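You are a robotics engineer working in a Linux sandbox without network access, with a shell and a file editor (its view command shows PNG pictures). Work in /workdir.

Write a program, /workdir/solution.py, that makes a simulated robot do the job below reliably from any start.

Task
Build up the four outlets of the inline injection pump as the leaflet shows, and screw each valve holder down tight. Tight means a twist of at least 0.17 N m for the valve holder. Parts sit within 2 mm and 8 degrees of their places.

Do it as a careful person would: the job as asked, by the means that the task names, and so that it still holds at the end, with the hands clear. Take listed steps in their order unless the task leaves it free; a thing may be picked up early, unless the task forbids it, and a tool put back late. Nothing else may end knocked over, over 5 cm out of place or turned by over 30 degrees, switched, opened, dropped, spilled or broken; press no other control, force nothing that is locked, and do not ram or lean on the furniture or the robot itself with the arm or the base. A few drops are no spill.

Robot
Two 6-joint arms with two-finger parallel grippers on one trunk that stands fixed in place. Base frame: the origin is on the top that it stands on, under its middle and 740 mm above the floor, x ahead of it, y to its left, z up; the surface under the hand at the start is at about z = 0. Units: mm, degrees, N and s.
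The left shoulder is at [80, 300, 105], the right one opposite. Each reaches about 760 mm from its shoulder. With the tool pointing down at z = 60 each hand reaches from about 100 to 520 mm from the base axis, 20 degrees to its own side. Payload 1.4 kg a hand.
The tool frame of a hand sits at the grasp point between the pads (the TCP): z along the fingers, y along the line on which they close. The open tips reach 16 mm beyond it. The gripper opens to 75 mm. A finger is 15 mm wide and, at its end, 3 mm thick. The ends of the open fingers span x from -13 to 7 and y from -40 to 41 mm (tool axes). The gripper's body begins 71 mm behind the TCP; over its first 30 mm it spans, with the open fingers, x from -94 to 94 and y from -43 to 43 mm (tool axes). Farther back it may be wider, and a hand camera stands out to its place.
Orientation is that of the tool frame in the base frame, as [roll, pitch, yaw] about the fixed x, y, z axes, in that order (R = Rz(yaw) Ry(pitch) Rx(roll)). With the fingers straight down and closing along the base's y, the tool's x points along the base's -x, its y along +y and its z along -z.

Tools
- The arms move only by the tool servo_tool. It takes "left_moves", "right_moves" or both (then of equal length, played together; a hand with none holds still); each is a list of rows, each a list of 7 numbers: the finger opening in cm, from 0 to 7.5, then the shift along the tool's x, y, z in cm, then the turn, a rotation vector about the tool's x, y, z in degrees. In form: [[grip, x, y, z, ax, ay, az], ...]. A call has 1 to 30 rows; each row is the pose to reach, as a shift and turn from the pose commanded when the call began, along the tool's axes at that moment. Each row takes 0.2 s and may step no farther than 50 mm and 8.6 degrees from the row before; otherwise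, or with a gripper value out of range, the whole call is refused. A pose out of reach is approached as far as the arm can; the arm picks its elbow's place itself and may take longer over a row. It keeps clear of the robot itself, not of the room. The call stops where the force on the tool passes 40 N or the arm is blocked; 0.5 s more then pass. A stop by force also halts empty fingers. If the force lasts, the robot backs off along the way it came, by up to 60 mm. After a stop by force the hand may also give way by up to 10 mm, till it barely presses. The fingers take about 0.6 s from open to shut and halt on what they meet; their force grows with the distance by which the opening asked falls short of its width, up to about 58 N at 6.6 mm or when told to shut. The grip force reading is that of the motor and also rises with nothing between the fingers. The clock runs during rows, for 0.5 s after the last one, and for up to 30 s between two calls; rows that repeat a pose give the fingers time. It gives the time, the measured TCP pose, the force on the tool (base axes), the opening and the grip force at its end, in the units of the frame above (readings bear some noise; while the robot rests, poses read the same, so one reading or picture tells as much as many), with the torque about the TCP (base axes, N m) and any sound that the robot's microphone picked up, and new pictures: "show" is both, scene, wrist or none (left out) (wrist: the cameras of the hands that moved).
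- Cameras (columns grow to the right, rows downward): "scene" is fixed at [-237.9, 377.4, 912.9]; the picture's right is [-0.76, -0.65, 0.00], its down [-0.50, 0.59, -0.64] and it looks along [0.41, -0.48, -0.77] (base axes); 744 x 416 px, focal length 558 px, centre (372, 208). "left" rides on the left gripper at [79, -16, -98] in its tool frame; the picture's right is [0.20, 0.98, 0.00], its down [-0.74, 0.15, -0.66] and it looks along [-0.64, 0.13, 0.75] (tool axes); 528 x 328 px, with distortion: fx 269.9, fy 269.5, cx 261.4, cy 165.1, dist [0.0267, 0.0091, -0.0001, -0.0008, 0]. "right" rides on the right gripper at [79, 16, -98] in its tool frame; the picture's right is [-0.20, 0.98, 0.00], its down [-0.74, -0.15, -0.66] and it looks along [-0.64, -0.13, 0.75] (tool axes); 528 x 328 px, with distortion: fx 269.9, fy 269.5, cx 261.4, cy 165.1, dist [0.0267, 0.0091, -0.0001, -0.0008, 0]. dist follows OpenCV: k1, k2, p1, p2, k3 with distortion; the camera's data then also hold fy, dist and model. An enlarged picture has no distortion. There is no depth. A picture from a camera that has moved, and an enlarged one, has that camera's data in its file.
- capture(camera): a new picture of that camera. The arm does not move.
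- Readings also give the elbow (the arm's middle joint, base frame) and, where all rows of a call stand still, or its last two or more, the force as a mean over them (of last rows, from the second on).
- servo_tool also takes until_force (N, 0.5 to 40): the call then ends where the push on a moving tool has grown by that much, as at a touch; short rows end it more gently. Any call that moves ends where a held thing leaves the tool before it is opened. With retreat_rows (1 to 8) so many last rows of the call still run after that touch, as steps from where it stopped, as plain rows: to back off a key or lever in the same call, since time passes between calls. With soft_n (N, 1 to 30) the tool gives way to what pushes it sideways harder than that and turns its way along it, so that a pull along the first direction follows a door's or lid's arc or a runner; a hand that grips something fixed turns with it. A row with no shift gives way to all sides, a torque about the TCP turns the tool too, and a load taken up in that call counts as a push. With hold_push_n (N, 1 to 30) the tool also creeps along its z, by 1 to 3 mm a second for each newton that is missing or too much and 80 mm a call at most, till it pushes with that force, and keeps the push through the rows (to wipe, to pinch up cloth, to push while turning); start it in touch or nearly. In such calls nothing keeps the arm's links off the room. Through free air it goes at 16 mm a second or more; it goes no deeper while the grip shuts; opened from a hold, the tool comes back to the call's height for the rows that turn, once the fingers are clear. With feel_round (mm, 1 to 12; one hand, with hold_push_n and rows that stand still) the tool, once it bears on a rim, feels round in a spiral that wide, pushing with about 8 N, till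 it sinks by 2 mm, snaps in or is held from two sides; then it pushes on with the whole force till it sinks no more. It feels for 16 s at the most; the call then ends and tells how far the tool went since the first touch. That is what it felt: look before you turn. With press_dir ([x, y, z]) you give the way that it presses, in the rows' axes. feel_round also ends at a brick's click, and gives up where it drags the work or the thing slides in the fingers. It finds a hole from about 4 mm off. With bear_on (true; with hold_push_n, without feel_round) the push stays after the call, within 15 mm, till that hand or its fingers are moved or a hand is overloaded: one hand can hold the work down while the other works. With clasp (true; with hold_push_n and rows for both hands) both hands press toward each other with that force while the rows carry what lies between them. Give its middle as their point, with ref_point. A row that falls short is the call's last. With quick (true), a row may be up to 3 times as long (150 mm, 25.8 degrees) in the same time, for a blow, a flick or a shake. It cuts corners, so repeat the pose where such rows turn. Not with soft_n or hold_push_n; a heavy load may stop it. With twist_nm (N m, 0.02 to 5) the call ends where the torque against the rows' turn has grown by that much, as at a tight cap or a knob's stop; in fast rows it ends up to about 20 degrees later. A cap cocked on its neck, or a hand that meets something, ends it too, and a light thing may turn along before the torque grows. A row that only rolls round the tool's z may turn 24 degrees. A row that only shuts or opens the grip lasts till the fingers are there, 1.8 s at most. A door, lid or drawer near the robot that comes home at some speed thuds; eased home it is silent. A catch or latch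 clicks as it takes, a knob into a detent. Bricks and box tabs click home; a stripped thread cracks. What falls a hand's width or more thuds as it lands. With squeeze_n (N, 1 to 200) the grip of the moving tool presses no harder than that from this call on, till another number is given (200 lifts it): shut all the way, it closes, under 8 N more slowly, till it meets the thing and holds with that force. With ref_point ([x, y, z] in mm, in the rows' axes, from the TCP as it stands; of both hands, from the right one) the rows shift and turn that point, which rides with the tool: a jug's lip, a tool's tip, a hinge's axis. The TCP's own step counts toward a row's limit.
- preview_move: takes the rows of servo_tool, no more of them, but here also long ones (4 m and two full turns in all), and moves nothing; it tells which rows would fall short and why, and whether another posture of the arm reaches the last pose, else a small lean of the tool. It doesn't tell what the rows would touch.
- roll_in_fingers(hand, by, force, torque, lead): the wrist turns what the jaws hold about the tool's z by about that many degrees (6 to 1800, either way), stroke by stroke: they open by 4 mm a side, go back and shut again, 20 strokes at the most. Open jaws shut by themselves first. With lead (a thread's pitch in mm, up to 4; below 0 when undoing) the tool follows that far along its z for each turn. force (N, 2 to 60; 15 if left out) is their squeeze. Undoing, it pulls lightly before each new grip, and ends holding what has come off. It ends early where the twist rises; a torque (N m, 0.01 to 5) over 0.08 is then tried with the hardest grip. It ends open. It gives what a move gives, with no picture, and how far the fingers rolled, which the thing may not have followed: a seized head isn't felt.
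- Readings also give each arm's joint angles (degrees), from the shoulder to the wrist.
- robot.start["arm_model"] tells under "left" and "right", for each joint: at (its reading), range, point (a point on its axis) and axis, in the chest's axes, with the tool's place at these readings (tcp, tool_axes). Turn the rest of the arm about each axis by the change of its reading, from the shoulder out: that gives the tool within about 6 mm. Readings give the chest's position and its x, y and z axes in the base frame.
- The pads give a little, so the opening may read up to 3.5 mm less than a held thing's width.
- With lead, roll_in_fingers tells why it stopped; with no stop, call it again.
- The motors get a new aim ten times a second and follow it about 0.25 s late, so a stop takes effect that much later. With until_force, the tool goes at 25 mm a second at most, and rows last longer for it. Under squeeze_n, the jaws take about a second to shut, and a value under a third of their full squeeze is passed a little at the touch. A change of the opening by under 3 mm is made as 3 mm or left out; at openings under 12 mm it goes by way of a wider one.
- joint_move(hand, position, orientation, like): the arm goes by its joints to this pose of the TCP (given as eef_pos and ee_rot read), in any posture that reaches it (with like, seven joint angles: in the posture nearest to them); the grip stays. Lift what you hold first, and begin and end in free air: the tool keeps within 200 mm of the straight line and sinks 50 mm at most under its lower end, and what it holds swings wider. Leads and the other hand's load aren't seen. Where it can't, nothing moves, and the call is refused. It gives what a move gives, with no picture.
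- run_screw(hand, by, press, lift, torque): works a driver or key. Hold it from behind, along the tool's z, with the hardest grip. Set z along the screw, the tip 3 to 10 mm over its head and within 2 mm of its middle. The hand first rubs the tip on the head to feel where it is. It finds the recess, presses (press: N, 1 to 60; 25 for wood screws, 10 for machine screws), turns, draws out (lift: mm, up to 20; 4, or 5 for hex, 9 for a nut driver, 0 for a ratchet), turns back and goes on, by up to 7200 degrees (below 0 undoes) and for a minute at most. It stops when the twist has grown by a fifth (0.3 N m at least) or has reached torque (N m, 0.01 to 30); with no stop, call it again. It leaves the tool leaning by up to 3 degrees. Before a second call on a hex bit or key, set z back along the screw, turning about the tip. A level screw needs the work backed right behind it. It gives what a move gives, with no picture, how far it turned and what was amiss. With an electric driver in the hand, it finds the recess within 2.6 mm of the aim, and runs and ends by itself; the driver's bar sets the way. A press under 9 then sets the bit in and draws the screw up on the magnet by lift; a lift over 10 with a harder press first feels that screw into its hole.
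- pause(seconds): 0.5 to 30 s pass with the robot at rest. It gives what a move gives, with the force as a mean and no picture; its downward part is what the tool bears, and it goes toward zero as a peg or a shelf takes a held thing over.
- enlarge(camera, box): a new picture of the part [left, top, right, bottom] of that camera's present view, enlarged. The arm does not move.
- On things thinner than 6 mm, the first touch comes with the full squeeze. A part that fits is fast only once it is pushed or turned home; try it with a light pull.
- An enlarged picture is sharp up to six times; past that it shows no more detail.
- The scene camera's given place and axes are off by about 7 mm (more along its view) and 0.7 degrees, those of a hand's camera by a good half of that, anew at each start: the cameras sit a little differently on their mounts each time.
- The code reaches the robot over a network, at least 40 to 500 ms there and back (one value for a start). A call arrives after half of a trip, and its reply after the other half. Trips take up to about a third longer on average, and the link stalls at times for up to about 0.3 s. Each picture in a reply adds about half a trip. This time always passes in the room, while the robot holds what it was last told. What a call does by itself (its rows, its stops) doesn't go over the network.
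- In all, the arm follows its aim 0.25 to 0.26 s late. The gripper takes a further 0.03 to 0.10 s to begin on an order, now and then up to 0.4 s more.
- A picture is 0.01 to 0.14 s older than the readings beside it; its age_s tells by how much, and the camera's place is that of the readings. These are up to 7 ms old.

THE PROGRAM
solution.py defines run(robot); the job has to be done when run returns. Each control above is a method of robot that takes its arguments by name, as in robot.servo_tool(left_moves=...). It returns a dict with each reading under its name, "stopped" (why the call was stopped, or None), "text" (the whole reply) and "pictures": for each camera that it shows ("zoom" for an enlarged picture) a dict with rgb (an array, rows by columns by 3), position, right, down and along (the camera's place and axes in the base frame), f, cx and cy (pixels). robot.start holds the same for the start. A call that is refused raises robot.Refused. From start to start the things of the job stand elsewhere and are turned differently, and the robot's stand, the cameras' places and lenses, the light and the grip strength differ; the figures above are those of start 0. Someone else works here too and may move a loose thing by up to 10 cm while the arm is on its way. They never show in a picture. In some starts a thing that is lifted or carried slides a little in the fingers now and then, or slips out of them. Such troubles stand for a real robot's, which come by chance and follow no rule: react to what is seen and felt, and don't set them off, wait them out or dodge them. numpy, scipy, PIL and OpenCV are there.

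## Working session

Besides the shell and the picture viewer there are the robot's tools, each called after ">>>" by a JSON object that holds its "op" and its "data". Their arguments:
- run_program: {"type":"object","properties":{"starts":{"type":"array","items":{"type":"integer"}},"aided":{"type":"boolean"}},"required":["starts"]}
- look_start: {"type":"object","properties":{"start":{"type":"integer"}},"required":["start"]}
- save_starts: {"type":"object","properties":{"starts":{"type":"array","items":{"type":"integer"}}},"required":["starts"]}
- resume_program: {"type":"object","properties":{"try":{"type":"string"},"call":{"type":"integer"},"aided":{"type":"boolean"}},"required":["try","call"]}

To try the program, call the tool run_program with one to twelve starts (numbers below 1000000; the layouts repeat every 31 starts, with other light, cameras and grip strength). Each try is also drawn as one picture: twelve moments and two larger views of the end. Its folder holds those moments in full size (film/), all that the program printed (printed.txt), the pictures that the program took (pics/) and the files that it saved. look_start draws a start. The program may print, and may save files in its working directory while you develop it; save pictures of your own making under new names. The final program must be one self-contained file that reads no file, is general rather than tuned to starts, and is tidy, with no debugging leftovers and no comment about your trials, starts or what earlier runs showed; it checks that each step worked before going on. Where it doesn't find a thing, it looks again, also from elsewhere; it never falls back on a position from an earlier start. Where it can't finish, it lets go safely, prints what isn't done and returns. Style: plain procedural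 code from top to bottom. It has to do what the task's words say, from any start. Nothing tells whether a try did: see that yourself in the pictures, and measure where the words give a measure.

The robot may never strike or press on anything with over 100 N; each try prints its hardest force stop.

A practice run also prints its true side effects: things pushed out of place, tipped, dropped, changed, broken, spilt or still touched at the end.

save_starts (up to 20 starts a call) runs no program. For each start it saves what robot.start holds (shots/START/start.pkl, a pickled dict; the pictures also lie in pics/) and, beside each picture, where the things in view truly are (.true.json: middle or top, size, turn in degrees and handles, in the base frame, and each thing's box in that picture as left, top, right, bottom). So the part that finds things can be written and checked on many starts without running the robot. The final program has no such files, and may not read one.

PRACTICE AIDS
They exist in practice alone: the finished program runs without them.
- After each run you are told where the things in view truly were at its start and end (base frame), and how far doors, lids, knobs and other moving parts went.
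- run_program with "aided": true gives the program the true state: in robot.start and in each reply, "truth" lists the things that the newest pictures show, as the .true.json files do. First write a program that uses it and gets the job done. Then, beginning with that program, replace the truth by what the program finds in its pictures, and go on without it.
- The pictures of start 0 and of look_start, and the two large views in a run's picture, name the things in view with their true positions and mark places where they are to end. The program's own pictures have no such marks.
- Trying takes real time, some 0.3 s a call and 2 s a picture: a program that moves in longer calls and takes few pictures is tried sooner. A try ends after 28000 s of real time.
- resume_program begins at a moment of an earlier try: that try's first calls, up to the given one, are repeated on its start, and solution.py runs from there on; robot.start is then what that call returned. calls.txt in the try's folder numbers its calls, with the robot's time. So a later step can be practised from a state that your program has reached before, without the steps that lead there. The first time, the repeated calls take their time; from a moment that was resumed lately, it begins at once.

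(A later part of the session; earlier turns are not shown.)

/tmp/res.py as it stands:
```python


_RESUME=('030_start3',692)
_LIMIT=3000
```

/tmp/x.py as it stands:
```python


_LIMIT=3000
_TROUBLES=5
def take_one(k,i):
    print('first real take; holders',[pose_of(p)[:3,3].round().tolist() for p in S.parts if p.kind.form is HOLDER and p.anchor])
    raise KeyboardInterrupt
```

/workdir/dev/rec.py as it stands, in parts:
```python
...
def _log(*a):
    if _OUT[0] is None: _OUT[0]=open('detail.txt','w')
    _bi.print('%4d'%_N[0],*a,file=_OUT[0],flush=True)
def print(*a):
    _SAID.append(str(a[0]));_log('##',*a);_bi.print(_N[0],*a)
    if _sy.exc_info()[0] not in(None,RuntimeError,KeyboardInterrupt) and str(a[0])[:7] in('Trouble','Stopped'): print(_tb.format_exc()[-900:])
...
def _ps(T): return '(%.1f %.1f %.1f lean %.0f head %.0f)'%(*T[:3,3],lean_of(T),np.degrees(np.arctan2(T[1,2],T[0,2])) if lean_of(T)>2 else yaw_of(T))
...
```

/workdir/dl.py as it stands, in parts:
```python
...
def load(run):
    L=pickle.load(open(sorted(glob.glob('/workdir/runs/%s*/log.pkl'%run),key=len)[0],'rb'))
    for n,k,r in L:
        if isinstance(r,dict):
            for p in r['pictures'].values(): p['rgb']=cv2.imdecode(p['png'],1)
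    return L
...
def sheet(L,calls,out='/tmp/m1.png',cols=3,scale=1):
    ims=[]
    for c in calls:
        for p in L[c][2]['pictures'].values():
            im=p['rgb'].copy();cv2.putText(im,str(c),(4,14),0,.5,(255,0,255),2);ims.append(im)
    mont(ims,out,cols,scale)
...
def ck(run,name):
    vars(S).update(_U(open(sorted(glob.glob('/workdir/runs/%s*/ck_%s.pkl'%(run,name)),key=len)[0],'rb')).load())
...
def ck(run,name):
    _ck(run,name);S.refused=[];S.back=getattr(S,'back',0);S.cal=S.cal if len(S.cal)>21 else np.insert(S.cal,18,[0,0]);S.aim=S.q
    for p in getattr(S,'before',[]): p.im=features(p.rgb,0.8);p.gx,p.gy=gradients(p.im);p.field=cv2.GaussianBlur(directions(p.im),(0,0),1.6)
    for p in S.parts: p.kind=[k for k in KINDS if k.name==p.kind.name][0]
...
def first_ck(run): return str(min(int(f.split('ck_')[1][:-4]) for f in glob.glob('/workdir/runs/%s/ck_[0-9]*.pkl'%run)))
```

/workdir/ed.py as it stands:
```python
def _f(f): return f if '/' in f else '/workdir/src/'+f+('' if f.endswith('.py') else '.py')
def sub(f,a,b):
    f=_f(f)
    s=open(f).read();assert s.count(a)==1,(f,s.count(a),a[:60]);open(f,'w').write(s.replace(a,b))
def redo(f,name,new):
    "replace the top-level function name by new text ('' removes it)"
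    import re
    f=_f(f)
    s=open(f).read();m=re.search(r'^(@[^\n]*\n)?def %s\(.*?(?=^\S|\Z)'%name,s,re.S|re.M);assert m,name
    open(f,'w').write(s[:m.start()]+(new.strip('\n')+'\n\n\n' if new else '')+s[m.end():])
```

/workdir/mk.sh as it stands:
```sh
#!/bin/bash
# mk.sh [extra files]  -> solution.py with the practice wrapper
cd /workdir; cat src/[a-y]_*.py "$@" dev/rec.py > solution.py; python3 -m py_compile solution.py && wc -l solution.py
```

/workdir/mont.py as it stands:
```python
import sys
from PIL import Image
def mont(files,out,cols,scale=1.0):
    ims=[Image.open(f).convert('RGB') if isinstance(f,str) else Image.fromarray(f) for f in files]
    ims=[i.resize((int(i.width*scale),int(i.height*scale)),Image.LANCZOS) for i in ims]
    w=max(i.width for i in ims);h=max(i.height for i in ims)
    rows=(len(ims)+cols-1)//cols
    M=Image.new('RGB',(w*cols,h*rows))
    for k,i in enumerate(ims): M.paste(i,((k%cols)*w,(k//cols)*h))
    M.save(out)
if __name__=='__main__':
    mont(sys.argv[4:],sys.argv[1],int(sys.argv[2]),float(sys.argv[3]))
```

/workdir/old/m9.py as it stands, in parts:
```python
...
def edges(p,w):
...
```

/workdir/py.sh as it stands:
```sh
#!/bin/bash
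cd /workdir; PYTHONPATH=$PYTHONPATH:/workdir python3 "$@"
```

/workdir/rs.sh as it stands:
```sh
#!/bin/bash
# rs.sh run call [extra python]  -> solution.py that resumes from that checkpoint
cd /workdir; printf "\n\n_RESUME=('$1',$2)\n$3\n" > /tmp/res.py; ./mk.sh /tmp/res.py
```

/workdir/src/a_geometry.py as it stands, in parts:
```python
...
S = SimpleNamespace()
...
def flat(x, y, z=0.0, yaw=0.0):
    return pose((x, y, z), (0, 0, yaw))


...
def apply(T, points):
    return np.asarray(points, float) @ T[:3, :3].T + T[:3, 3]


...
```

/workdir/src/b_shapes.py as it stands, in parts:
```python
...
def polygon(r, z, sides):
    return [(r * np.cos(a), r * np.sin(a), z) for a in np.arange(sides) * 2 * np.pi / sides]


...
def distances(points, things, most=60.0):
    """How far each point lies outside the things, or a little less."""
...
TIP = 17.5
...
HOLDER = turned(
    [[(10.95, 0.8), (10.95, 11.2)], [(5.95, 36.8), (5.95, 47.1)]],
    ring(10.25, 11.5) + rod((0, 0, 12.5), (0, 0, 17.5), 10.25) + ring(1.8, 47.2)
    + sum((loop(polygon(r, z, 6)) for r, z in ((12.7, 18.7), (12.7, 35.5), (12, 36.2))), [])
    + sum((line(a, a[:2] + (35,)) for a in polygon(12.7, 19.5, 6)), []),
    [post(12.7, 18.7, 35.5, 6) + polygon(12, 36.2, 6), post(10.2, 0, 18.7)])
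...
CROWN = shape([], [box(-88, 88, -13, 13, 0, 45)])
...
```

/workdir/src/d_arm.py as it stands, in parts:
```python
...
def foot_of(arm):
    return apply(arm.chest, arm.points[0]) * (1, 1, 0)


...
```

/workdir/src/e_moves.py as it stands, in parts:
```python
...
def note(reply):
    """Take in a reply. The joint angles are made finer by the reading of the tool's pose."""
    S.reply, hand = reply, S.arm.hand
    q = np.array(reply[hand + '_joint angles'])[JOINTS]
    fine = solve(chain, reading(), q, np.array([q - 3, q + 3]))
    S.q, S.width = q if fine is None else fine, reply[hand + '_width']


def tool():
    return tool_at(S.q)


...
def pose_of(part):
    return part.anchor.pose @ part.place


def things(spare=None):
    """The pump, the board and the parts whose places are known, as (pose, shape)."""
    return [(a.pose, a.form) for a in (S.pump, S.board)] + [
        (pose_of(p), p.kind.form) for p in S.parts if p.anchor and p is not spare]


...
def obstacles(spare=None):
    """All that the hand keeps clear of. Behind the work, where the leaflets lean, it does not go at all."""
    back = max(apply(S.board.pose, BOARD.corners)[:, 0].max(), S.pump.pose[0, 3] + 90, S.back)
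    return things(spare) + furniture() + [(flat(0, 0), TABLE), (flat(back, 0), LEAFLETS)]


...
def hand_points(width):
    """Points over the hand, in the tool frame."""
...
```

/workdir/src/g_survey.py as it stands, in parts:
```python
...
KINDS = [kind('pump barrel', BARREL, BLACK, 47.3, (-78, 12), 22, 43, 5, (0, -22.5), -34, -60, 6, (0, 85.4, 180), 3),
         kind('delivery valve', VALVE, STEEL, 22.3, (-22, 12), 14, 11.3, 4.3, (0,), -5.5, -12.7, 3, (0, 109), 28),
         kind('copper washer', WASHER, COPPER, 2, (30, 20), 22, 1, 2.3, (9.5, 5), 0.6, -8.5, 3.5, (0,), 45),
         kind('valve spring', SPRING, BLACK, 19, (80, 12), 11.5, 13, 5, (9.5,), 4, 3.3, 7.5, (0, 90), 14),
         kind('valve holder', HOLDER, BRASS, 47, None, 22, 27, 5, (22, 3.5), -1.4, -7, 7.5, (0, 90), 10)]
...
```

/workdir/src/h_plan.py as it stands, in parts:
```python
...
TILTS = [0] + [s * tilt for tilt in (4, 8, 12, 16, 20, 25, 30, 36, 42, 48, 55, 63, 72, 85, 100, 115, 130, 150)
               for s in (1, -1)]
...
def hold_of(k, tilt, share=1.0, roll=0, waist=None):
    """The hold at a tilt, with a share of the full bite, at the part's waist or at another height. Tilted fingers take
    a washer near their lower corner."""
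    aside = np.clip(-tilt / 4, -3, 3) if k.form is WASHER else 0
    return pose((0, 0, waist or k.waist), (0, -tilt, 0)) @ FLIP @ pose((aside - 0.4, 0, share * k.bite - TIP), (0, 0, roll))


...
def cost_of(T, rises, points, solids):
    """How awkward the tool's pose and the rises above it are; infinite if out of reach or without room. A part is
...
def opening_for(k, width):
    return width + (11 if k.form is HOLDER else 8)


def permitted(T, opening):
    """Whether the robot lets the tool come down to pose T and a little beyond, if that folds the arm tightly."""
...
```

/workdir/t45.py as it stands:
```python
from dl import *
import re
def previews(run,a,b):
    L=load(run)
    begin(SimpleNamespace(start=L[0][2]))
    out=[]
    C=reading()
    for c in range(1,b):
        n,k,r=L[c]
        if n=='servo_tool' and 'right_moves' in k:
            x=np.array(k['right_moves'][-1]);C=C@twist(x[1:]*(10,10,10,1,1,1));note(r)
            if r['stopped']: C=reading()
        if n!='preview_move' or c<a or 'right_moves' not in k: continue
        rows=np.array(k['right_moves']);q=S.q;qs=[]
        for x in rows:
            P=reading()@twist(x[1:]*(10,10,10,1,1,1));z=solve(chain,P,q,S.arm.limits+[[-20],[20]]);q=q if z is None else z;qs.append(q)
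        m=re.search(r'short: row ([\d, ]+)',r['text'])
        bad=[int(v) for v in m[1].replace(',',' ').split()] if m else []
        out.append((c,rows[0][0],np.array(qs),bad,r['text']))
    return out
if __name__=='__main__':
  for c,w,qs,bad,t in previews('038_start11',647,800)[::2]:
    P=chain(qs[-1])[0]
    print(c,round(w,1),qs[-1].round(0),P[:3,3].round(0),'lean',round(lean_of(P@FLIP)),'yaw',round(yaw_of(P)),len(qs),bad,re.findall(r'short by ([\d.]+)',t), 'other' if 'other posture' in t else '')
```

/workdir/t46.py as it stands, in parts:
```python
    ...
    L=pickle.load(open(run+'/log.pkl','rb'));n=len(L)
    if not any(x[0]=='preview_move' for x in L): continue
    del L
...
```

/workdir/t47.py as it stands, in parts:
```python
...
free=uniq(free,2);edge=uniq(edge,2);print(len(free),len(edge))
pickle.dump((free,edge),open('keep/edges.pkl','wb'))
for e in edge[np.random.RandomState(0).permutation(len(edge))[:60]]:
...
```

```bash
cd /workdir && for s in 11 42 0 31; do echo == $s; sed -n '/survey/,$p' runs/039_start$s/detail.txt | cut -c1-220; done
```

```text
== 11
  72 survey [ 0.  -0.7  0.5 -1.1  0.9 -1.9  0.   0.1 -0.   0.5 -0.1  0.  -0.5  0.   0.6  0.1 -0.1 -0.1 -2.7  2.8 -0.9 -0.6 -0.2] (226.3 -187.7 125.9 lean 0 head -90) (300.7 82.3 -0.2 lean 0 head -99) cpu 61
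  72 ck
 218 PLAN valve holder bore - (140.5 -218.3 0.4 lean 0 head 55) ('tilt', 16, 'yaw', -40, 12) cpu 14.7
 222     watch [-0.5  0.1 -0.2 -0.1 -0.2  0.2] 0.73 470 err [ -9.5   1.  -30.5  -0.    0.3   0.3]
 230     watch [-1.5 -0.8 -0.4 -0.2  0.4 -0.3] 0.54 442 err [-0.2 -0.6 -1.3  0.5 -0.2  0.2]
 236     watch [-2.4 -0.7  1.  -0.   0.5  0.4] 0.44 450 err [-0.1 -0.5 -0.8  0.3 -0.2 -0.2]
 238    [stopped: stopped in row 4 (right hand): the force on the tool passed its limit at 41 N (the readings are from after the stop); the commanded pose is now the measured one]
 238 ## Trouble: the arm has been stopped on its way.
 238 ck
 238 RECOVER [ 140. -218.   42.]
 277   looked again 15 of 15
 277   searched 15 cpu 0.0 missing []
 277 ck
 329 PLAN valve holder bore - (134.7 -219.8 0.8 lean 1 head 56) None cpu 14.3
 356 PLAN valve holder bore - (139.8 -327.4 1.4 lean 1 head 31) ('tilt', -36, 'yaw', -80, 12) cpu 8.3
 360     watch [ 0.   0.  -0.3 -0.3 -0.1  0.9] 0.8 228 err [ 18.7   0.8 -23.9  -0.4  -1.7  -0.1]
 364     watch [-0.6  0.6 -0.1 -0.2  0.2  0.3] 0.8 254 err [ 0.2  0.6  0.  -0.1  0.   0.2]
 366     watch [-0.2  0.1 -0.1 -0.1  0.1  0.9] 0.72 142 err [-0.1  0.4 -0.2 -0.4  0.1  0.2]
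 367   taken [-0.3 -0.3 -0.2 -0.3 -0.2  1.3] 10.6
 367 ## set aside valve holder -36
 374 ck
 374   examine [ 340. -310.   24.]
 382     identify valve holder (341.7 -307.9 0.2 lean 1 head 35) 0.75 cpu 3.5
 382 ## examined [ 340. -310.   24.] ('valve holder', '(341.7 -307.9 0.2 lean 1 head 35)', None)
 382 ck
 384 PLAN valve holder bore - (134.7 -219.8 0.8 lean 1 head 56) None cpu 13.2
 384 ## first real take; holders [[106.0, -91.0, 1.0], [120.0, -171.0, 0.0], [135.0, -220.0, 1.0], [342.0, -308.0, 0.0]]
 384 ## dev limit
 384 ## clock 557.8 pics 71 real s 545 cpu 162
== 42
  69 survey [ 0.  -0.5 -0.4 -0.9  1.  -2.2 -0.   0.1  0.1  0.3  0.6  0.  -0.7  0.1  0.  -0.   0.2 -0.1 -2.8  3.7 -0.5 -0.3 -0.2] (226.4 -188.1 125.9 lean 0 head -90) (301.4 82.0 -0.3 lean 0 head -99) cpu 62
  69 ck
 207 PLAN valve holder bore - (139.0 -218.9 0.2 lean 0 head -4) ('tilt', 16, 'yaw', 20, 12) cpu 14.3
 211     watch [ 0.2 -0.2 -0.2 -0.1 -0.3 -0.6] 0.74 470 err [ -8.8   0.3 -28.8  -0.2   0.1  -0. ]
 219     watch [-0.7 -0.7 -1.2 -0.1  0.2 -0.6] 0.8 460 err [-0.6 -0.7 -1.7  0.1 -0.1  0.1]
 224    [stopped: stopped in row 4 (right hand): the force on the tool passed its limit at 44 N (the readings are from after the stop); the commanded pose is now the measured one]
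 224 ## Trouble: the arm has been stopped on its way.
 224 ck
 224 RECOVER [ 142. -219.   41.]
 260   looked again 15 of 15
 260   searched 15 cpu 0.0 missing []
 260 ck
 279 PLAN valve holder bore - (138.6 -219.9 0.0 lean 0 head -5) None cpu 13.4
 301 PLAN valve holder bore - (140.2 -326.6 0.3 lean 1 head 32) ('tilt', -36, 'yaw', -80, 12) cpu 9.1
 304     watch [-0.3  0.1  0.1 -0.1  0.4  0.1] 0.86 226 err [ 17.5  -0.5 -24.6  -0.1  -0.9  -0.1]
 309     watch [ 0.1 -0.5 -0.1 -0.1  0.2  0.2] 0.78 234 err [ 0.4  0.3 -0.   0.1  0.  -0.1]
 311     watch [-0.1  0.   0.2  0.   0.1 -0.5] 0.72 96 err [ 1.   0.5  0.1 -0.2 -0.  -0.2]
 312   taken [ 0.7 -0.3 -0.2 -0.3  0.1 -0.5] 10.6
 312 ## set aside valve holder -36
 319 ck
 319   examine [ 340. -300.   24.]
 327     identify valve holder (340.1 -297.1 -0.7 lean 0 head 35) 0.77 cpu 3.5
 327 ## examined [ 340. -300.   24.] ('valve holder', '(340.1 -297.1 -0.7 lean 0 head 35)', None)
 327 ck
 329 PLAN valve holder bore - (138.6 -219.9 0.0 lean 0 head -5) None cpu 12.4
 329 ## first real take; holders [[121.0, -172.0, 0.0], [109.0, -91.0, 1.0], [139.0, -220.0, 0.0], [340.0, -297.0, -1.0]]
 329 ## dev limit
 329 ## clock 488.4 pics 69 real s 505 cpu 158
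== 0
  74 survey [ 0.  -0.4 -1.3  2.7 -1.6  1.8 -0.   0.1  0.4  0.5  1.   0.  -0.3 -0.2 -0.1 -0.1 -0.4  0.1 14.7 -6.3 -1.2 -0.3 -0.3] (225.6 -191.8 125.7 lean 0 head -89) (175.0 65.4 0.1 lean 0 head -74) cpu 70
  74 ck
 179 PLAN valve holder bore - (138.3 -229.9 0.7 lean 0 head -0) ('tilt', 12, 'yaw', 10, 12) cpu 12.6
 183     watch [ 0.9 -0.1 -1.3  0.1 -0.7 -0.6] 0.72 436 err [ -6.8  -0.3 -28.1   0.2   0.   -0.1]
 188    [stopped: stopped in row 4 (right hand): the force on the tool passed its limit at 44 N (the readings are from after the stop); the commanded pose is now the measured one]
 188 ## Trouble: the arm has been stopped on its way.
 188 ck
 188 RECOVER [ 140. -231.   45.]
 221   looked again 13 of 13
 221 ck
 221   examine [ 254. -355.   24.]
 228     identify valve holder (253.5 -355.3 -0.4 lean 0 head 27) 0.77 cpu 5.0
 228 ## examined [ 254. -355.   24.] ('valve holder', '(253.5 -355.3 -0.4 lean 0 head 27)', None)
 228   searched 13 cpu 0.0 missing []
 228 ck
 237 PLAN valve holder bore - (138.4 -229.9 0.0 lean 0 head -1) None cpu 11.4
 237 ## first real take; holders [[253.0, -355.0, -0.0], [87.0, -170.0, 2.0], [101.0, -121.0, -0.0], [138.0, -230.0, 0.0]]
 237 ## dev limit
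 237 ## clock 398.4 pics 59 real s 417 cpu 123
== 31
  68 survey [-0.   0.2  0.4  2.5 -2.   2.1 -0.   0.   0.1  0.7  0.7  0.  -0.4 -0.1  0.5 -0.   0.2  0.1 15.1 -8.  -1.  -0.5 -0.7] (224.0 -191.2 125.9 lean 0 head -89) (173.9 65.2 -0.2 lean 0 head -74) cpu 63
  68 ck
 159 PLAN valve holder bore - (137.6 -228.5 0.0 lean 0 head -1) ('tilt', 12, 'yaw', 10, 12) cpu 12.0
 163     watch [-1.   0.2  1.5  0.1 -0.4 -0.5] 0.67 436 err [ -6.9   1.9 -30.5   0.1  -0.1   0.3]
 167    [stopped: stopped in row 4 (right hand): the force on the tool passed its limit at 43 N (the readings are from after the stop); the commanded pose is now the measured one]
 167 ## Trouble: the arm has been stopped on its way.
 167 ck
 167 RECOVER [ 138. -228.   47.]
 202   looked again 14 of 14
 202   searched 14 cpu 0.0 missing []
 202 ck
 214 PLAN valve holder bore - (136.8 -228.2 1.6 lean 0 head -1) ('tilt', 12, 'yaw', 20, 12) cpu 11.6
 217     watch [-0.  -0.   0.1  0.1 -0.1  0.6] 0.72 462 err [ -7.    1.  -30.2  -0.1  -0.1   0.3]
 219    [stopped: stopped in row 4 (right hand): the force on the tool passed its limit at 52 N (the readings are from after the stop); the commanded pose is now the measured one]
 219 ## Trouble: the arm has been stopped on its way.
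 219 ck
 219 RECOVER [ 138. -229.   49.]
 254   looked again 14 of 14
 254   searched 14 cpu 0.0 missing []
 254 ck
 261 PLAN valve holder bore - (136.8 -228.2 1.6 lean 0 head -1) None cpu 11.6
 261 ## first real take; holders [[251.0, -354.0, 0.0], [87.0, -170.0, 1.0], [99.0, -121.0, 1.0], [137.0, -228.0, 2.0]]
 261 ## dev limit
 261 ## clock 526.8 pics 69 real s 504 cpu 135
```

```bash
cd /workdir && cat > t52.py <<'E'
from dl import *
for s,cs in ((11,range(222,240)),(0,range(183,190)),(31,[165,166,167,218,219])):
    L=load('039_start%d'%s);print(s)
    for c in cs:
        n,k,r=L[c]
        if n=='servo_tool': print(c,len(k['right_moves']),r['right_eef_pos'],r['right_ee_rot'],r['right_joint angles'],r['right_force'],r['right_moment'],r['right_width'],'meet' in r['text'])
L=load('039_start11');sheet(L,[221,222,229,230,235,236],cols=3)
E
./py.sh t52.py; ls runs/039_start11 runs/039_start11/film
```

```text
11
223 4 [133.0, -222.0, 61.1] [178.7, 14.6, -166.3] [45.1, -44.1, 0.0, 145.4, 65.5, 96.5, 30.5] [1.7, 0.1, 1.0] [-0.03, 0.01, 0.03] 23.2 False
224 6 [134.3, -222.1, 57.9] [178.7, 15.0, -166.4] [44.8, -44.3, 0.0, 146.3, 64.4, 96.6, 30.3] [-9.4, 0.8, 15.6] [-0.3, -1.69, -0.07] 23.0 False
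225 6 [134.4, -222.2, 57.7] [178.9, 15.0, -166.4] [45.0, -44.2, 0.0, 146.3, 64.4, 96.8, 30.5] [-11.1, 0.6, 17.3] [-0.31, -1.99, -0.11] 22.7 False
226 6 [134.3, -222.3, 57.7] [178.8, 15.0, -166.4] [44.9, -44.2, 0.0, 146.3, 64.5, 96.7, 30.4] [-11.3, 0.6, 19.3] [-0.4, -2.09, -0.12] 22.7 False
227 6 [134.3, -222.2, 57.0] [179.0, 15.2, -166.5] [45.2, -44.3, 0.0, 146.5, 64.3, 97.0, 30.7] [-14.8, 0.6, 23.4] [-0.43, -2.55, -0.19] 22.7 False
228 6 [134.1, -222.7, 56.5] [179.3, 14.9, -166.6] [45.3, -44.0, 0.0, 146.5, 64.4, 97.2, 30.9] [-18.1, 3.1, 25.2] [-0.61, -2.99, -0.07] 22.4 False
231 6 [133.4, -223.1, 57.0] [179.0, 14.5, -166.4] [44.8, -43.9, 0.0, 146.3, 64.6, 96.7, 30.4] [-16.7, 2.1, 25.0] [-0.59, -2.88, -0.09] 22.4 False
232 6 [133.4, -223.1, 56.4] [179.1, 14.6, -166.4] [44.9, -44.0, 0.0, 146.5, 64.5, 96.7, 30.4] [-14.4, 1.6, 25.6] [-0.57, -2.71, -0.12] 22.7 False
233 6 [133.2, -223.1, 56.6] [178.7, 14.5, -166.3] [44.5, -44.2, 0.0, 146.5, 64.6, 96.3, 29.9] [-17.3, 1.9, 24.8] [-0.55, -2.94, -0.06] 22.4 False
234 6 [132.8, -223.2, 55.7] [179.3, 14.5, -166.5] [45.2, -43.9, 0.0, 146.6, 64.5, 97.0, 30.8] [-15.4, 1.3, 25.9] [-0.53, -2.88, -0.11] 22.7 False
237 6 [132.4, -223.2, 56.2] [178.7, 14.3, -166.3] [44.4, -44.3, 0.0, 146.6, 64.6, 96.1, 29.8] [-17.2, 3.0, 26.6] [-0.7, -2.97, -0.01] 22.4 False
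238 6 [134.1, -222.4, 58.4] [178.8, 14.7, -166.4] [44.7, -44.1, 0.0, 146.1, 64.7, 96.5, 30.2] [-5.3, 1.4, 10.6] [-0.33, -1.05, 0.05] 23.0 False
239 3 [132.6, -218.8, 59.3] [177.7, 14.6, -166.0] [44.9, -44.2, 0.0, 146.0, 64.5, 95.4, 30.0] [-9.4, 4.3, 13.5] [-0.55, -1.68, 0.08] 30.2 False
0
184 4 [134.4, -217.2, 67.7] [179.5, 15.4, -169.0] [48.1, -42.8, 0.0, 143.5, 66.5, 98.9, 36.0] [-1.2, 0.9, 4.9] [-0.2, -0.32, 0.06] 22.7 False
185 7 [135.3, -217.2, 65.7] [179.8, 16.3, -169.1] [49.0, -43.2, 0.0, 144.1, 66.0, 99.8, 37.0] [-12.4, 2.3, 21.6] [-0.74, -2.24, -0.07] 22.1 False
186 6 [134.3, -218.1, 64.6] [179.8, 16.0, -169.1] [48.7, -43.3, 0.0, 144.5, 65.9, 99.5, 36.7] [-14.0, 4.5, 25.1] [-0.89, -2.5, 0.0] 22.1 False
187 6 [134.1, -218.2, 64.4] [-179.9, 15.7, -169.2] [48.9, -42.9, 0.0, 144.4, 66.0, 99.7, 37.0] [-13.7, 3.5, 29.7] [-0.91, -2.79, -0.14] 22.1 False
188 6 [134.9, -217.0, 66.7] [179.6, 16.1, -169.1] [48.6, -43.3, 0.0, 144.0, 66.2, 99.4, 36.5] [-5.8, 3.5, 12.0] [-0.52, -1.02, 0.08] 22.4 False
189 3 [133.3, -214.0, 67.6] [178.5, 15.8, -168.8] [48.7, -43.2, 0.0, 143.8, 65.9, 98.3, 36.3] [-9.9, 4.9, 14.3] [-0.71, -1.51, 0.06] 29.7 False
31
165 7 [134.8, -216.7, 65.3] [179.2, 16.5, -169.6] [48.6, -43.8, 0.0, 144.5, 65.7, 99.4, 37.0] [-14.2, 2.1, 24.9] [-0.81, -2.56, -0.1] 22.2 False
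166 6 [134.2, -217.3, 64.1] [179.3, 16.4, -169.6] [48.7, -43.9, 0.0, 144.8, 65.7, 99.5, 37.1] [-14.8, 3.6, 28.2] [-1.08, -2.78, -0.04] 21.9 False
167 6 [135.2, -216.4, 66.0] [179.0, 16.9, -169.6] [48.8, -44.2, 0.0, 144.4, 65.7, 99.6, 37.1] [-5.5, 2.2, 10.7] [-0.43, -0.9, 0.04] 22.2 False
218 4 [135.0, -216.9, 67.5] [-179.9, 16.8, -159.1] [49.5, -44.1, 0.0, 144.1, 65.2, 98.1, 27.6] [-8.1, -1.4, 18.4] [-0.17, -1.7, -0.17] 22.5 False
219 7 [135.1, -217.2, 67.6] [-179.9, 17.1, -159.0] [49.5, -44.5, 0.0, 144.2, 65.2, 98.1, 27.4] [-5.1, 1.9, 9.7] [-0.23, -0.79, 0.02] 22.8 False
runs/039_start11:
calls.txt
ck_238.pkl
ck_277.pkl
ck_382.pkl
ck_72.pkl
ck_e374.pkl
ck_e43.pkl
ck_e49.pkl
ck_e56.pkl
ck_e64.pkl
detail.txt
film
film.png
log.pkl
pics
printed.txt
solution.py

runs/039_start11/film:
00_0s.png
01_45s.png
02_70s.png
03_104s.png
04_124s.png
05_166s.png
06_202s.png
07_259s.png
08_304s.png
09_384s.png
10_456s.png
11_563s.png
```

View /tmp/m1.png

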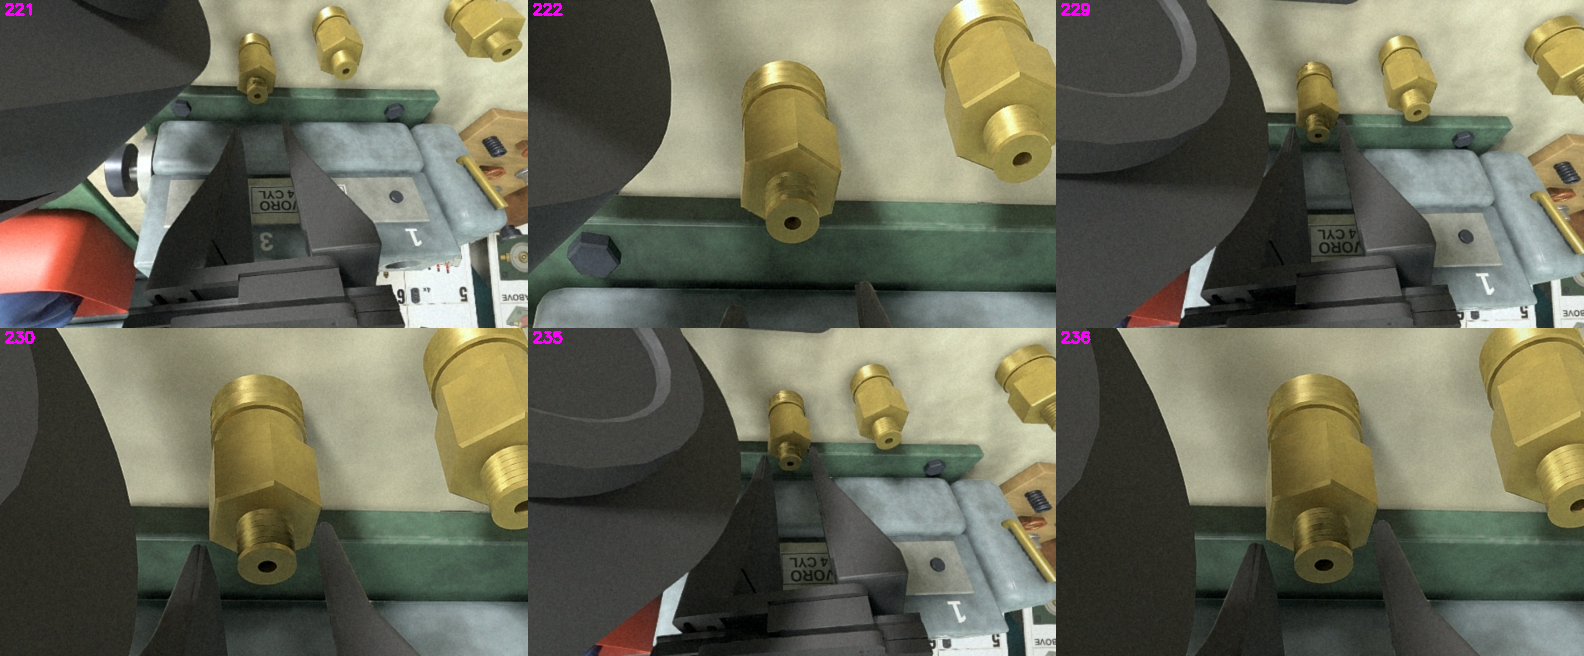

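View /workdir/runs/039_start11/film.png

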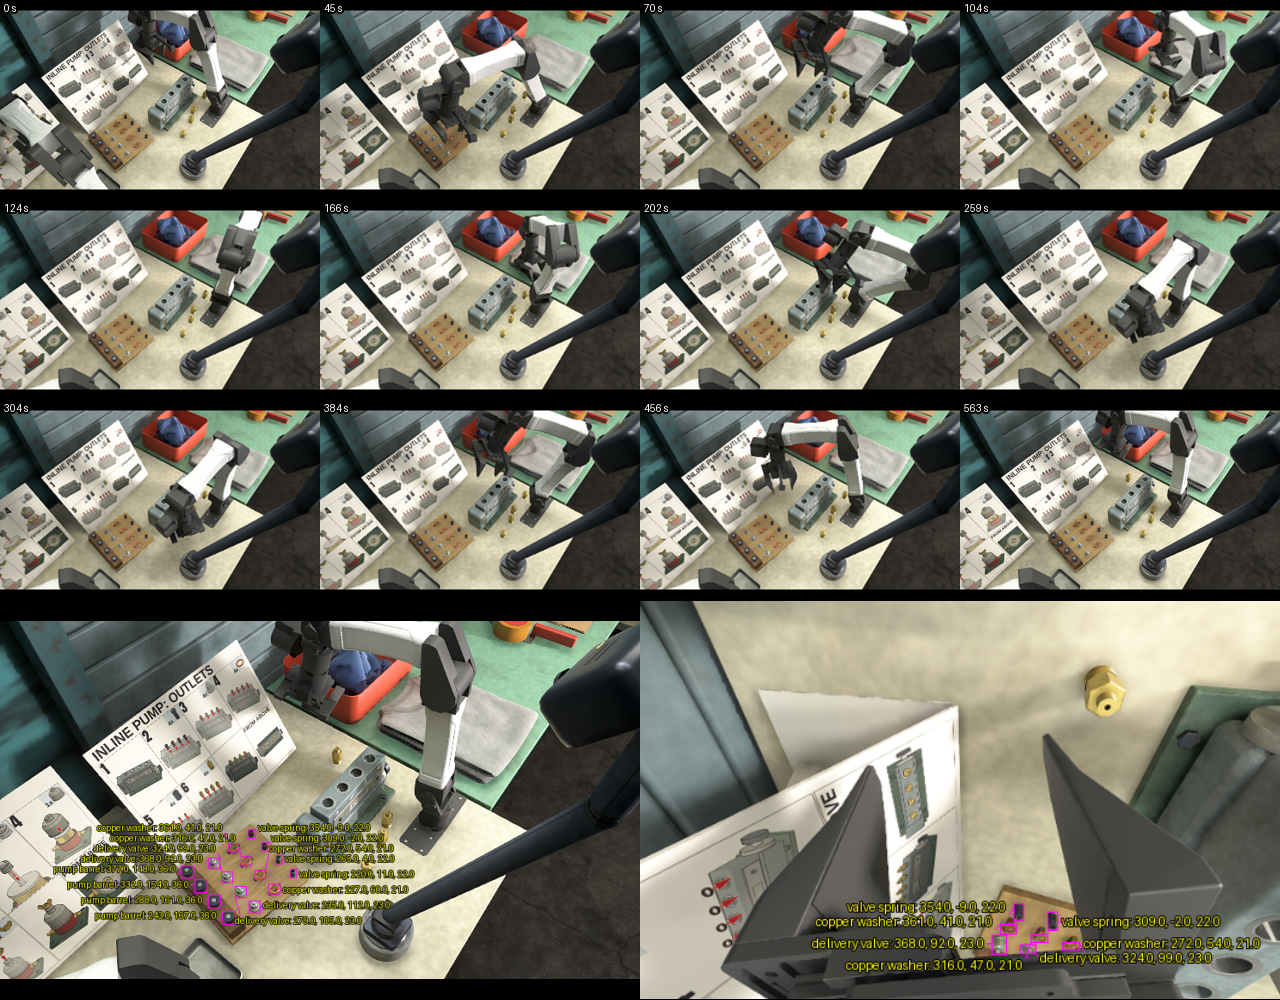

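```bash
cd /workdir && cat > t53.py <<'E'
from dl import *
for s,cs in ((11,(223,224,228,234)),(0,(184,185,187)),(31,(165,218)),(42,(213,218))):
    run='039_start%d'%s;L=load(run);ck(run,first_ck(run));print(s)
    for c in cs:
        note(L[c][2]);S.fix=np.eye(4);T=tool()
        e=apply(inv(T)@S.pump.pose,[(u,-23.1,-0.9) for u in np.linspace(-104,104,105)])
        k=[np.abs(e[:,1]-y).argmin() for y in (-40,-20,0,20,40)]
        pts=hand_points(S.width);d=distances(apply(T,pts),things()[:1])
        print(c,L[c][2]['right_force'],e[k].round(0).tolist(),'| min',d.min().round(1),pts[d.argmin()].round())
E
./py.sh t53.py
```

```text
11
223 [1.7, 0.1, 1.0] [[-75.0, -39.0, -44.0], [-81.0, -20.0, -43.0], [-86.0, -1.0, -41.0], [-92.0, 20.0, -40.0], [-97.0, 39.0, -38.0]] | min 10.3 [-75. -38. -56.]
224 [-9.4, 0.8, 15.6] [[-75.0, -41.0, -47.0], [-81.0, -20.0, -46.0], [-86.0, -0.0, -44.0], [-92.0, 21.0, -42.0], [-97.0, 40.0, -41.0]] | min 7.5 [-75. -38. -56.]
228 [-18.1, 3.1, 25.2] [[-76.0, -40.0, -48.0], [-81.0, -19.0, -47.0], [-87.0, -0.0, -46.0], [-92.0, 19.0, -44.0], [-98.0, 40.0, -43.0]] | min 6.4 [-75. -37. -56.]
234 [-15.4, 1.3, 25.9] [[-77.0, -40.0, -49.0], [-82.0, -19.0, -48.0], [-88.0, -0.0, -47.0], [-93.0, 19.0, -45.0], [-99.0, 40.0, -44.0]] | min 5.2 [-75. -38. -56.]
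0
184 [-1.2, 0.9, 4.9] [[-75.0, -40.0, -46.0], [-78.0, -21.0, -46.0], [-81.0, -1.0, -45.0], [-84.0, 21.0, -44.0], [-87.0, 41.0, -44.0]] | min 8.6 [-75. -11. -56.]
185 [-12.4, 2.3, 21.6] [[-75.0, -40.0, -47.0], [-78.0, -21.0, -47.0], [-81.0, -1.0, -46.0], [-84.0, 19.0, -46.0], [-87.0, 41.0, -45.0]] | min 7.4 [-75. -11. -56.]
187 [-13.7, 3.5, 29.7] [[-76.0, -40.0, -49.0], [-79.0, -20.0, -48.0], [-82.0, -0.0, -48.0], [-85.0, 20.0, -47.0], [-88.0, 39.0, -47.0]] | min 6.1 [-75. -37. -56.]
31
165 [-14.2, 2.1, 24.9] [[-74.0, -41.0, -48.0], [-77.0, -19.0, -47.0], [-80.0, 1.0, -47.0], [-83.0, 20.0, -46.0], [-86.0, 40.0, -45.0]] | min 7.3 [-75. -11. -56.]
218 [-8.1, -1.4, 18.4] [[-69.0, -40.0, -46.0], [-76.0, -21.0, -45.0], [-82.0, 0.0, -44.0], [-89.0, 21.0, -42.0], [-96.0, 40.0, -41.0]] | min 6.6 [-64. -32. -43.]
42
213 [-11.8, 3.2, 15.1] [[-75.0, -39.0, -48.0], [-80.0, -20.0, -46.0], [-86.0, -1.0, -45.0], [-92.0, 20.0, -43.0], [-97.0, 40.0, -41.0]] | min 7.0 [-75. -37. -56.]Traceback (most recent call last):
  File "/workdir/t53.py", line 5, in <module>
    note(L[c][2]);S.fix=np.eye(4);T=tool()
    ~~~~^^^^^^^^^
  File "<string>", line 608, in note
KeyError: 'right_joint angles'
```

```bash
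cd /workdir && cat > /tmp/e.py <<'E'
from ed import *
redo('e_moves','hand_points','''
def hand_points(width):
    """Points over the hand, in the tool frame, from the fingertips back."""
    points = []
    for z in (TIP, 13, 7, 0, -7, -14, -21, -28, -34, -40, -44, -47, -50, -53, -56, -66):
        back = np.interp(-z, (-TIP, 4, 28, 43, 47, 56), (-5.6, -21, -42, -66, -77, -95))
        across = np.linspace(back, 6.5, 4 + int(-back / 12)) if z > 0 or z % 2 == 0 else (back, 6.5)
        for y in (width / 2, width / 2 + np.interp(-z, (-TIP, 5, 46, 66), (3, 6.6, 24, 30))):
            points += [(x, s * y, z) for x in across for s in (1, -1)]
    points += [(x, y, z) for x in np.linspace(-95, 8, 8) for y in np.linspace(-43, 43, 7) for z in (-68, -92)]
    points += [np.add(p, (-43, 0, 0)) for z in (-120, -155, -190) for p in polygon(32, z, 6)]
    points += [S.camera[:3, 3] + (3, 0, -12) + s * 18 * axis for axis in np.eye(3) for s in (1, -1)]
    return np.array(points, float)
''')
E
python3 /tmp/e.py; cat > dev/scan.py <<'E'


_LIMIT=3000
def _resumed():
    k=KINDS[4];H=[p for p in S.parts if p.kind is k];S.fix=np.eye(4);out=[]
    for part in H:
        P=pose_of(part)
        if norm(P[:2,3]-foot_of(S.arm)[:2])>125: continue
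        sets=[obstacles(part),[(T,f) for T,f in obstacles() if f is not HOLDER]];sets.append(sets[1]+[(S.pump.pose,CROWN)])
        _log('holder',_ps(P))
        for waist,width in ((43.5,12),(27,22)):
            points=np.vstack([hand_points(opening_for(k,width)),hand_points(width-2)[:48]])
            for tilt in sorted(TILTS[:27]):
                hold=hold_of(k,tilt,0.6,0,waist);row=''
                for yaw in range(0,360,10):
                    T=flat(*P[:3,3],yaw)@hold
                    c=[cost_of(T,(1,15),points,s) for s in sets[1:2]]
                    if c[0]==np.inf: row+='.';continue
                    S.refused=[]
                    if not permitted(T,opening_for(k,width)): row+='x';continue
                    c=[cost_of(T,(1,15),points,s)<np.inf for s in (sets[0],sets[2])]
                    row+='#' if all(c) else 'N' if c[0] else 'C' if c[1] else 'o'
                _log('%3d %4d'%(width,tilt),row)
E
./rs.sh 039_start11 72 "" >/dev/null; cat /tmp/res.py dev/scan.py > /tmp/x.py; ./mk.sh /tmp/x.py; ./py.sh - <<'E'
from dl import *
ck('039_start11','72');print(len(hand_points(22)))
E
```

```text
2213 solution.py
524
```

>>> {"op": "resume_program", "data": {"try": "039_start11", "call": 72}}

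```text
start 11: the program ran to its end; ended at 315 s after 246 calls; force stops 0; side effects: none; picture: runs/040_start11/film.png
truly, at the start (base frame, mm): pump barrel middle [243.0, 167.0, 36.0], turned -98.0 degrees; delivery valve middle [235.0, 112.0, 23.0], turned -98.0 degrees; copper washer middle [227.0, 60.0, 21.0], turned -98.0 degrees; valve spring middle [220.0, 11.0, 22.0], turned -98.0 degrees; pump barrel middle [288.0, 161.0, 36.0], turned -98.0 degrees; delivery valve middle [279.0, 105.0, 23.0], turned -98.0 degrees; copper washer middle [272.0, 54.0, 21.0], turned -98.0 degrees; valve spring middle [265.0, 4.0, 22.0], turned -98.0 degrees; pump barrel middle [332.0, 154.0, 36.0], turned -98.0 degrees; delivery valve middle [324.0, 99.0, 23.0], turned -98.0 degrees; copper washer middle [316.0, 47.0, 21.0], turned -98.0 degrees; valve spring middle [309.0, -2.0, 22.0], turned -98.0 degrees; pump barrel middle [377.0, 148.0, 36.0], turned -98.0 degrees; delivery valve middle [368.0, 92.0, 23.0], turned -98.0 degrees; copper washer middle [361.0, 41.0, 21.0], turned -98.0 degrees; valve spring middle [354.0, -9.0, 22.0], turned -98.0 degrees
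truly, at the end (base frame, mm): pump barrel middle [243.0, 167.0, 36.0], turned -98.0 degrees; delivery valve middle [235.0, 112.0, 23.0], turned -98.0 degrees; copper washer middle [227.0, 60.0, 21.0], turned -98.0 degrees; valve spring middle [220.0, 11.0, 22.0], turned -98.0 degrees; pump barrel middle [288.0, 161.0, 36.0], turned -98.0 degrees; delivery valve middle [279.0, 105.0, 23.0], turned -98.0 degrees; copper washer middle [272.0, 54.0, 21.0], turned -98.0 degrees; valve spring middle [265.0, 4.0, 22.0], turned -98.0 degrees; pump barrel middle [332.0, 154.0, 36.0], turned -98.0 degrees; delivery valve middle [324.0, 99.0, 23.0], turned -98.0 degrees; copper washer middle [316.0, 47.0, 21.0], turned -98.0 degrees; valve spring middle [309.0, -2.0, 22.0], turned -98.0 degrees; pump barrel middle [377.0, 148.0, 36.0], turned -98.0 degrees; delivery valve middle [368.0, 92.0, 23.0], turned -98.0 degrees; copper washer middle [361.0, 41.0, 21.0], turned -98.0 degrees; valve spring middle [354.0, -9.0, 22.0], turned -98.0 degrees
318 clock 240.7 pics 1 real s 100 cpu 24
```

```bash
cd /workdir && cut -c5- runs/040_start11/detail.txt | grep -v '\.\{36\}'; ./rs.sh 039_start0 74 "" >/dev/null; cat /tmp/res.py dev/scan.py > /tmp/x.py; ./mk.sh /tmp/x.py
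```

```text
 holder (140.5 -218.3 0.4 lean 0 head 55)
  12  -48 ..........xx..xxx...................
  12  -42 ..........xxxxxxx...................
  12  -36 ..........xxxxxxx...................
  12  -30 .........xxxxxxx....................
  12  -25 .........xxxxxxx....................
  12  -20 .........xxxxxxx....................
  12  -16 .........xxxxxxx....................
  12  -12 .........xxxxxxx....................
  12   -8 .........xxxxxxx....................
  12   -4 .........xxxxxxx....................
  12    0 .........xxxxxxxx...................
  12    4 .........xxxxxxxx...................
  12    8 .........xxxxxxxx...................
  12   12 .........xxxxxxxx............x......
  12   16 x........x..xxxx..............x.....
  12   20 ..x.........xxx................xxx..
  12   25 ............x..................xxx..
  12   30 ................................xx..
  12   36 .................................x..
  22  -48 ..........xx........................
  22  -42 ..........xxx.x.....................
  22  -36 ..........xxxxxx....................
  22  -30 ..........xxxxxx....................
  22  -25 .........xxxxxxx....................
  22  -20 .........xxxxxxx....................
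  22  -16 .........xxxxxxx....................
  22  -12 .........xxxxxx.....................
  22   -8 .........xxxxxx.....................
  22   -4 .........xxxxxx.....................
  22    0 .........xxxxxx.....................
  22    4 .........xxxxxx.....................
  22    8 .........xx..xx.....................
  22   12 .........x...xx.....................
  22   16 .............xx.....................
  22   30 ................................x...
 holder (139.8 -327.4 1.4 lean 1 head 31)
  12  -36 ...........................xxxx##...
  12  -30 ...........................xxxx##...
  12  -25 ............................xxx##...
  12  -20 ............................xxx#....
  12  -16 .............................xx#....
  12  -12 ..............................x#....
  12   -8 ..............................x#....
  12   -4 ...............................x....
  12    0 ...............................x....
  22  -30 ............................xxx#....
  22  -25 ............................xxx#....
  22  -20 .............................xx#....
  22  -16 .............................xx.....
  22  -12 ..............................x.....
  22   -8 ..............................x.....
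 ## clock 240.7 pics 1 real s 100 cpu 24
2213 solution.py
```

>>> {"op": "resume_program", "data": {"try": "039_start0", "call": 74}}

```text
start 0: the program ran to its end; ended at 255 s after 112 calls; force stops 0; side effects: none; picture: runs/041_start0/film.png
truly, at the start (base frame, mm): pump barrel middle [93.0, 124.0, 36.0], turned -75.0 degrees; delivery valve middle [107.0, 70.0, 23.0], turned -75.0 degrees; copper washer middle [121.0, 20.0, 21.0], turned -75.0 degrees; valve spring middle [134.0, -28.0, 22.0], turned -75.0 degrees; pump barrel middle [136.0, 136.0, 36.0], turned -75.0 degrees; delivery valve middle [151.0, 82.0, 23.0], turned -75.0 degrees; copper washer middle [165.0, 32.0, 21.0], turned -75.0 degrees; valve spring middle [178.0, -16.0, 22.0], turned -75.0 degrees; pump barrel middle [180.0, 148.0, 36.0], turned -75.0 degrees; delivery valve middle [194.0, 94.0, 23.0], turned -75.0 degrees; copper washer middle [208.0, 44.0, 21.0], turned -75.0 degrees; valve spring middle [221.0, -5.0, 22.0], turned -75.0 degrees; pump barrel middle [223.0, 160.0, 36.0], turned -75.0 degrees; delivery valve middle [238.0, 106.0, 23.0], turned -75.0 degrees; copper washer middle [251.0, 55.0, 21.0], turned -75.0 degrees; valve spring middle [264.0, 7.0, 22.0], turned -75.0 degrees
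truly, at the end (base frame, mm): pump barrel middle [93.0, 124.0, 36.0], turned -75.0 degrees; delivery valve middle [107.0, 70.0, 23.0], turned -75.0 degrees; copper washer middle [121.0, 20.0, 21.0], turned -75.0 degrees; valve spring middle [134.0, -28.0, 22.0], turned -75.0 degrees; pump barrel middle [136.0, 136.0, 36.0], turned -75.0 degrees; delivery valve middle [151.0, 82.0, 23.0], turned -75.0 degrees; copper washer middle [165.0, 32.0, 21.0], turned -75.0 degrees; valve spring middle [178.0, -16.0, 22.0], turned -75.0 degrees; pump barrel middle [180.0, 148.0, 36.0], turned -75.0 degrees; delivery valve middle [194.0, 94.0, 23.0], turned -75.0 degrees; copper washer middle [208.0, 44.0, 21.0], turned -75.0 degrees; valve spring middle [221.0, -5.0, 22.0], turned -75.0 degrees; pump barrel middle [223.0, 160.0, 36.0], turned -75.0 degrees; delivery valve middle [238.0, 106.0, 23.0], turned -75.0 degrees; copper washer middle [251.0, 55.0, 21.0], turned -75.0 degrees; valve spring middle [264.0, 7.0, 22.0], turned -75.0 degrees
186 clock 235.5 pics 1 real s 35 cpu 9
```

```bash
cd /workdir && cut -c5- runs/041_start0/detail.txt | grep -v '\.\{36\}'
```

```text
 holder (138.3 -229.9 0.7 lean 0 head -0)
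  12  -55 ..........x.........................
  12  -48 .........xx...x.....................
  12  -42 .........xxxxxx.....................
  12  -36 .........xxxxxx.....................
  12  -30 .........xxxxxx.....................
  12  -25 .........xxxxxx.....................
  12  -20 .........xxxxxx.....................
  12  -16 .........xxxxxx.....................
  12  -12 ..........xxxxx.....................
  12   -8 ..........xxxxx.....................
  12   -4 ..........xxxxx.....................
  12    0 .........xxxxxx.....................
  12    4 .........xxxxxx.....................
  12    8 ............xxx.....................
  12   12 .............xx.....................
  12   16 .............xx...............x.....
  12   20 .............xx................x....
  12   25 .............xx.....................
  22  -48 ..........x.........................
  22  -42 .........xx...x.....................
  22  -36 .........xxxxxx.....................
  22  -30 .........xxxxx......................
  22  -25 .........xxxxx......................
  22  -20 ..........xxx.......................
  22  -16 ..........xxx.......................
  22  -12 ..........xxx.......................
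  22   -8 ..........xx........................
  22   -4 ..........x.........................
 ## clock 235.5 pics 1 real s 35 cpu 9
```

```bash
cd /workdir && cat > t54.py <<'E'
from dl import *
L=load('040_start11');ck('039_start11','72')
P=[(k,r) for n,k,r in L if n=='preview_move']
for k,r in P[5:150:16]: print(len(k['right_moves']),r['text'][:420].replace('\n',' | '))
print(S.arm.points,S.arm.axes,S.arm.zero,S.arm.limits,S.arm.tool.round(2),S.camera.round(2))
free,edge=pickle.load(open('keep/edges.pkl','rb'));print(free.shape,edge.shape)
E
./py.sh t54.py; cat t46.py | head -60
```

```text
6 right hand would fall short: row 6 (row 6: the arm would meet the robot's body; short by 25.0 mm and 4.0 degrees; no clear posture reaches the last pose from here)
6 right hand would fall short: row 6 (row 6: the arm would meet the robot's body; short by 23.0 mm and 0.0 degrees; no clear posture reaches the last pose from here)
5 right hand would fall short: row 4, 5 (row 4: the arm would meet the robot's body; short by 8.0 mm and 1.0 degrees; no clear posture reaches the last pose from here)
5 right hand would fall short: row 4, 5 (row 4: the arm would meet the robot's body; short by 18.0 mm and 0.0 degrees; no clear posture reaches the last pose from here; it does with the tool turned by [-25.0, 16.0, -6.0] degrees about the base axes)
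6 right hand would fall short: row 6 (row 6: the arm would meet the robot's body; short by 29.0 mm and 0.0 degrees; no clear posture reaches the last pose from here; it does with the tool turned by [-4.0, 30.0, 0.0] degrees about the base axes)
6 right hand would fall short: row 5, 6 (row 5: the arm would meet the robot's body; short by 4.0 mm and 0.0 degrees; no clear posture reaches the last pose from here; it does with the tool turned by [-4.0, 29.0, 4.0] degrees about the base axes)
11 right hand would fall short: row 11 (row 11: the arm would meet the robot's body; short by 35.0 mm and 0.0 degrees; no clear posture reaches the last pose from here; it does with the tool turned by [-10.0, 11.0, -2.0] degrees about the base axes)
13 right hand would fall short: row 12, 13 (row 12: the arm would meet the robot's body; short by 12.0 mm and 1.0 degrees; no clear posture reaches the last pose from here)
5 right hand would fall short: row 4, 5 (row 4: the arm would meet the robot's body; short by 24.0 mm and 3.0 degrees; no clear posture reaches the last pose from here)
6 right hand would fall short: row 6 (row 6: the arm would meet the robot's body; short by 39.0 mm and 0.0 degrees; no clear posture reaches the last pose from here)
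[[  60.  -300.   -40.9]
 [  80.  -299.9    0. ]
 [ 191.  -299.5  239.5]
 [ 441.8 -298.6  266.6]
 [ 481.5 -298.4  192.7]
 [ 442.1 -298.4  157.3]] [[ 0.          0.          1.        ]
 [-0.00369997  0.99999316  0.        ]
 [-0.00369997  0.99999316  0.        ]
 [-0.00369997  0.99999316  0.        ]
 [-0.99999028 -0.00369996 -0.00239998]
 [ 0.00239997  0.00429995 -0.99998788]] [ 0.21 24.87 72.74 82.25 89.76  0.58] [[-148.  -88.    2.  -88.    2. -118.]
 [ 173.  118.  175.   88.  178.  118.]] [[  -1.      0.01    0.    398.4 ]
 [   0.01    1.      0.   -297.6 ]
 [  -0.      0.     -1.     26.2 ]
 [   0.      0.      0.      1.  ]] [[  -0.2    -0.74   -0.64   81.54]
 [   0.98   -0.15   -0.13   16.25]
 [  -0.     -0.66    0.75 -106.01]
 [   0.      0.      0.      1.  ]]
(32411, 7) (2919, 10)
from t45 import *
import os
data=[];seen=set()
for run in sorted(glob.glob('runs/03[5-8]_start*')):
    if not os.path.exists(run+'/log.pkl'): continue
    L=pickle.load(open(run+'/log.pkl','rb'));n=len(L)
    if not any(x[0]=='preview_move' for x in L): continue
    del L
    for c,w,qs,bad,t in previews(run[5:],0,n):
        key=(run,round(w,1),tuple(qs[-1].round(0)),tuple(bad))
        if key in seen: continue
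        seen.add(key)
        m=re.search(r'row (\d+): ([^;]*); short by ([\d.]+) mm and ([\d.]+)',t)
        data.append((run[5:],c,w,qs,bad,m and (m[2],float(m[3]),float(m[4]))))
    print(run,len(data),flush=True)
pickle.dump(data,open('keep/previews.pkl','wb'))
from collections import Counter
print(Counter(d[5] and d[5][0] for d in data))
for q in ([20,-16,130,80,90,0],[0,-61,130,80,90,0],[-20,-64,130,80,90,0],[-120,-76,130,80,90,0],[0,-10,150,60,90,0],[-80,-67,90,60,90,0],[-80,-76,110,70,90,0],[100,-10,90,60,90,0]):
    T,p,_=chain(np.array(q,float));print(q,T[:3,3].round(),'lean',round(lean_of(T@FLIP)),'cam',(T@S.camera)[:3,3].round(),p[1:].round().tolist())
```

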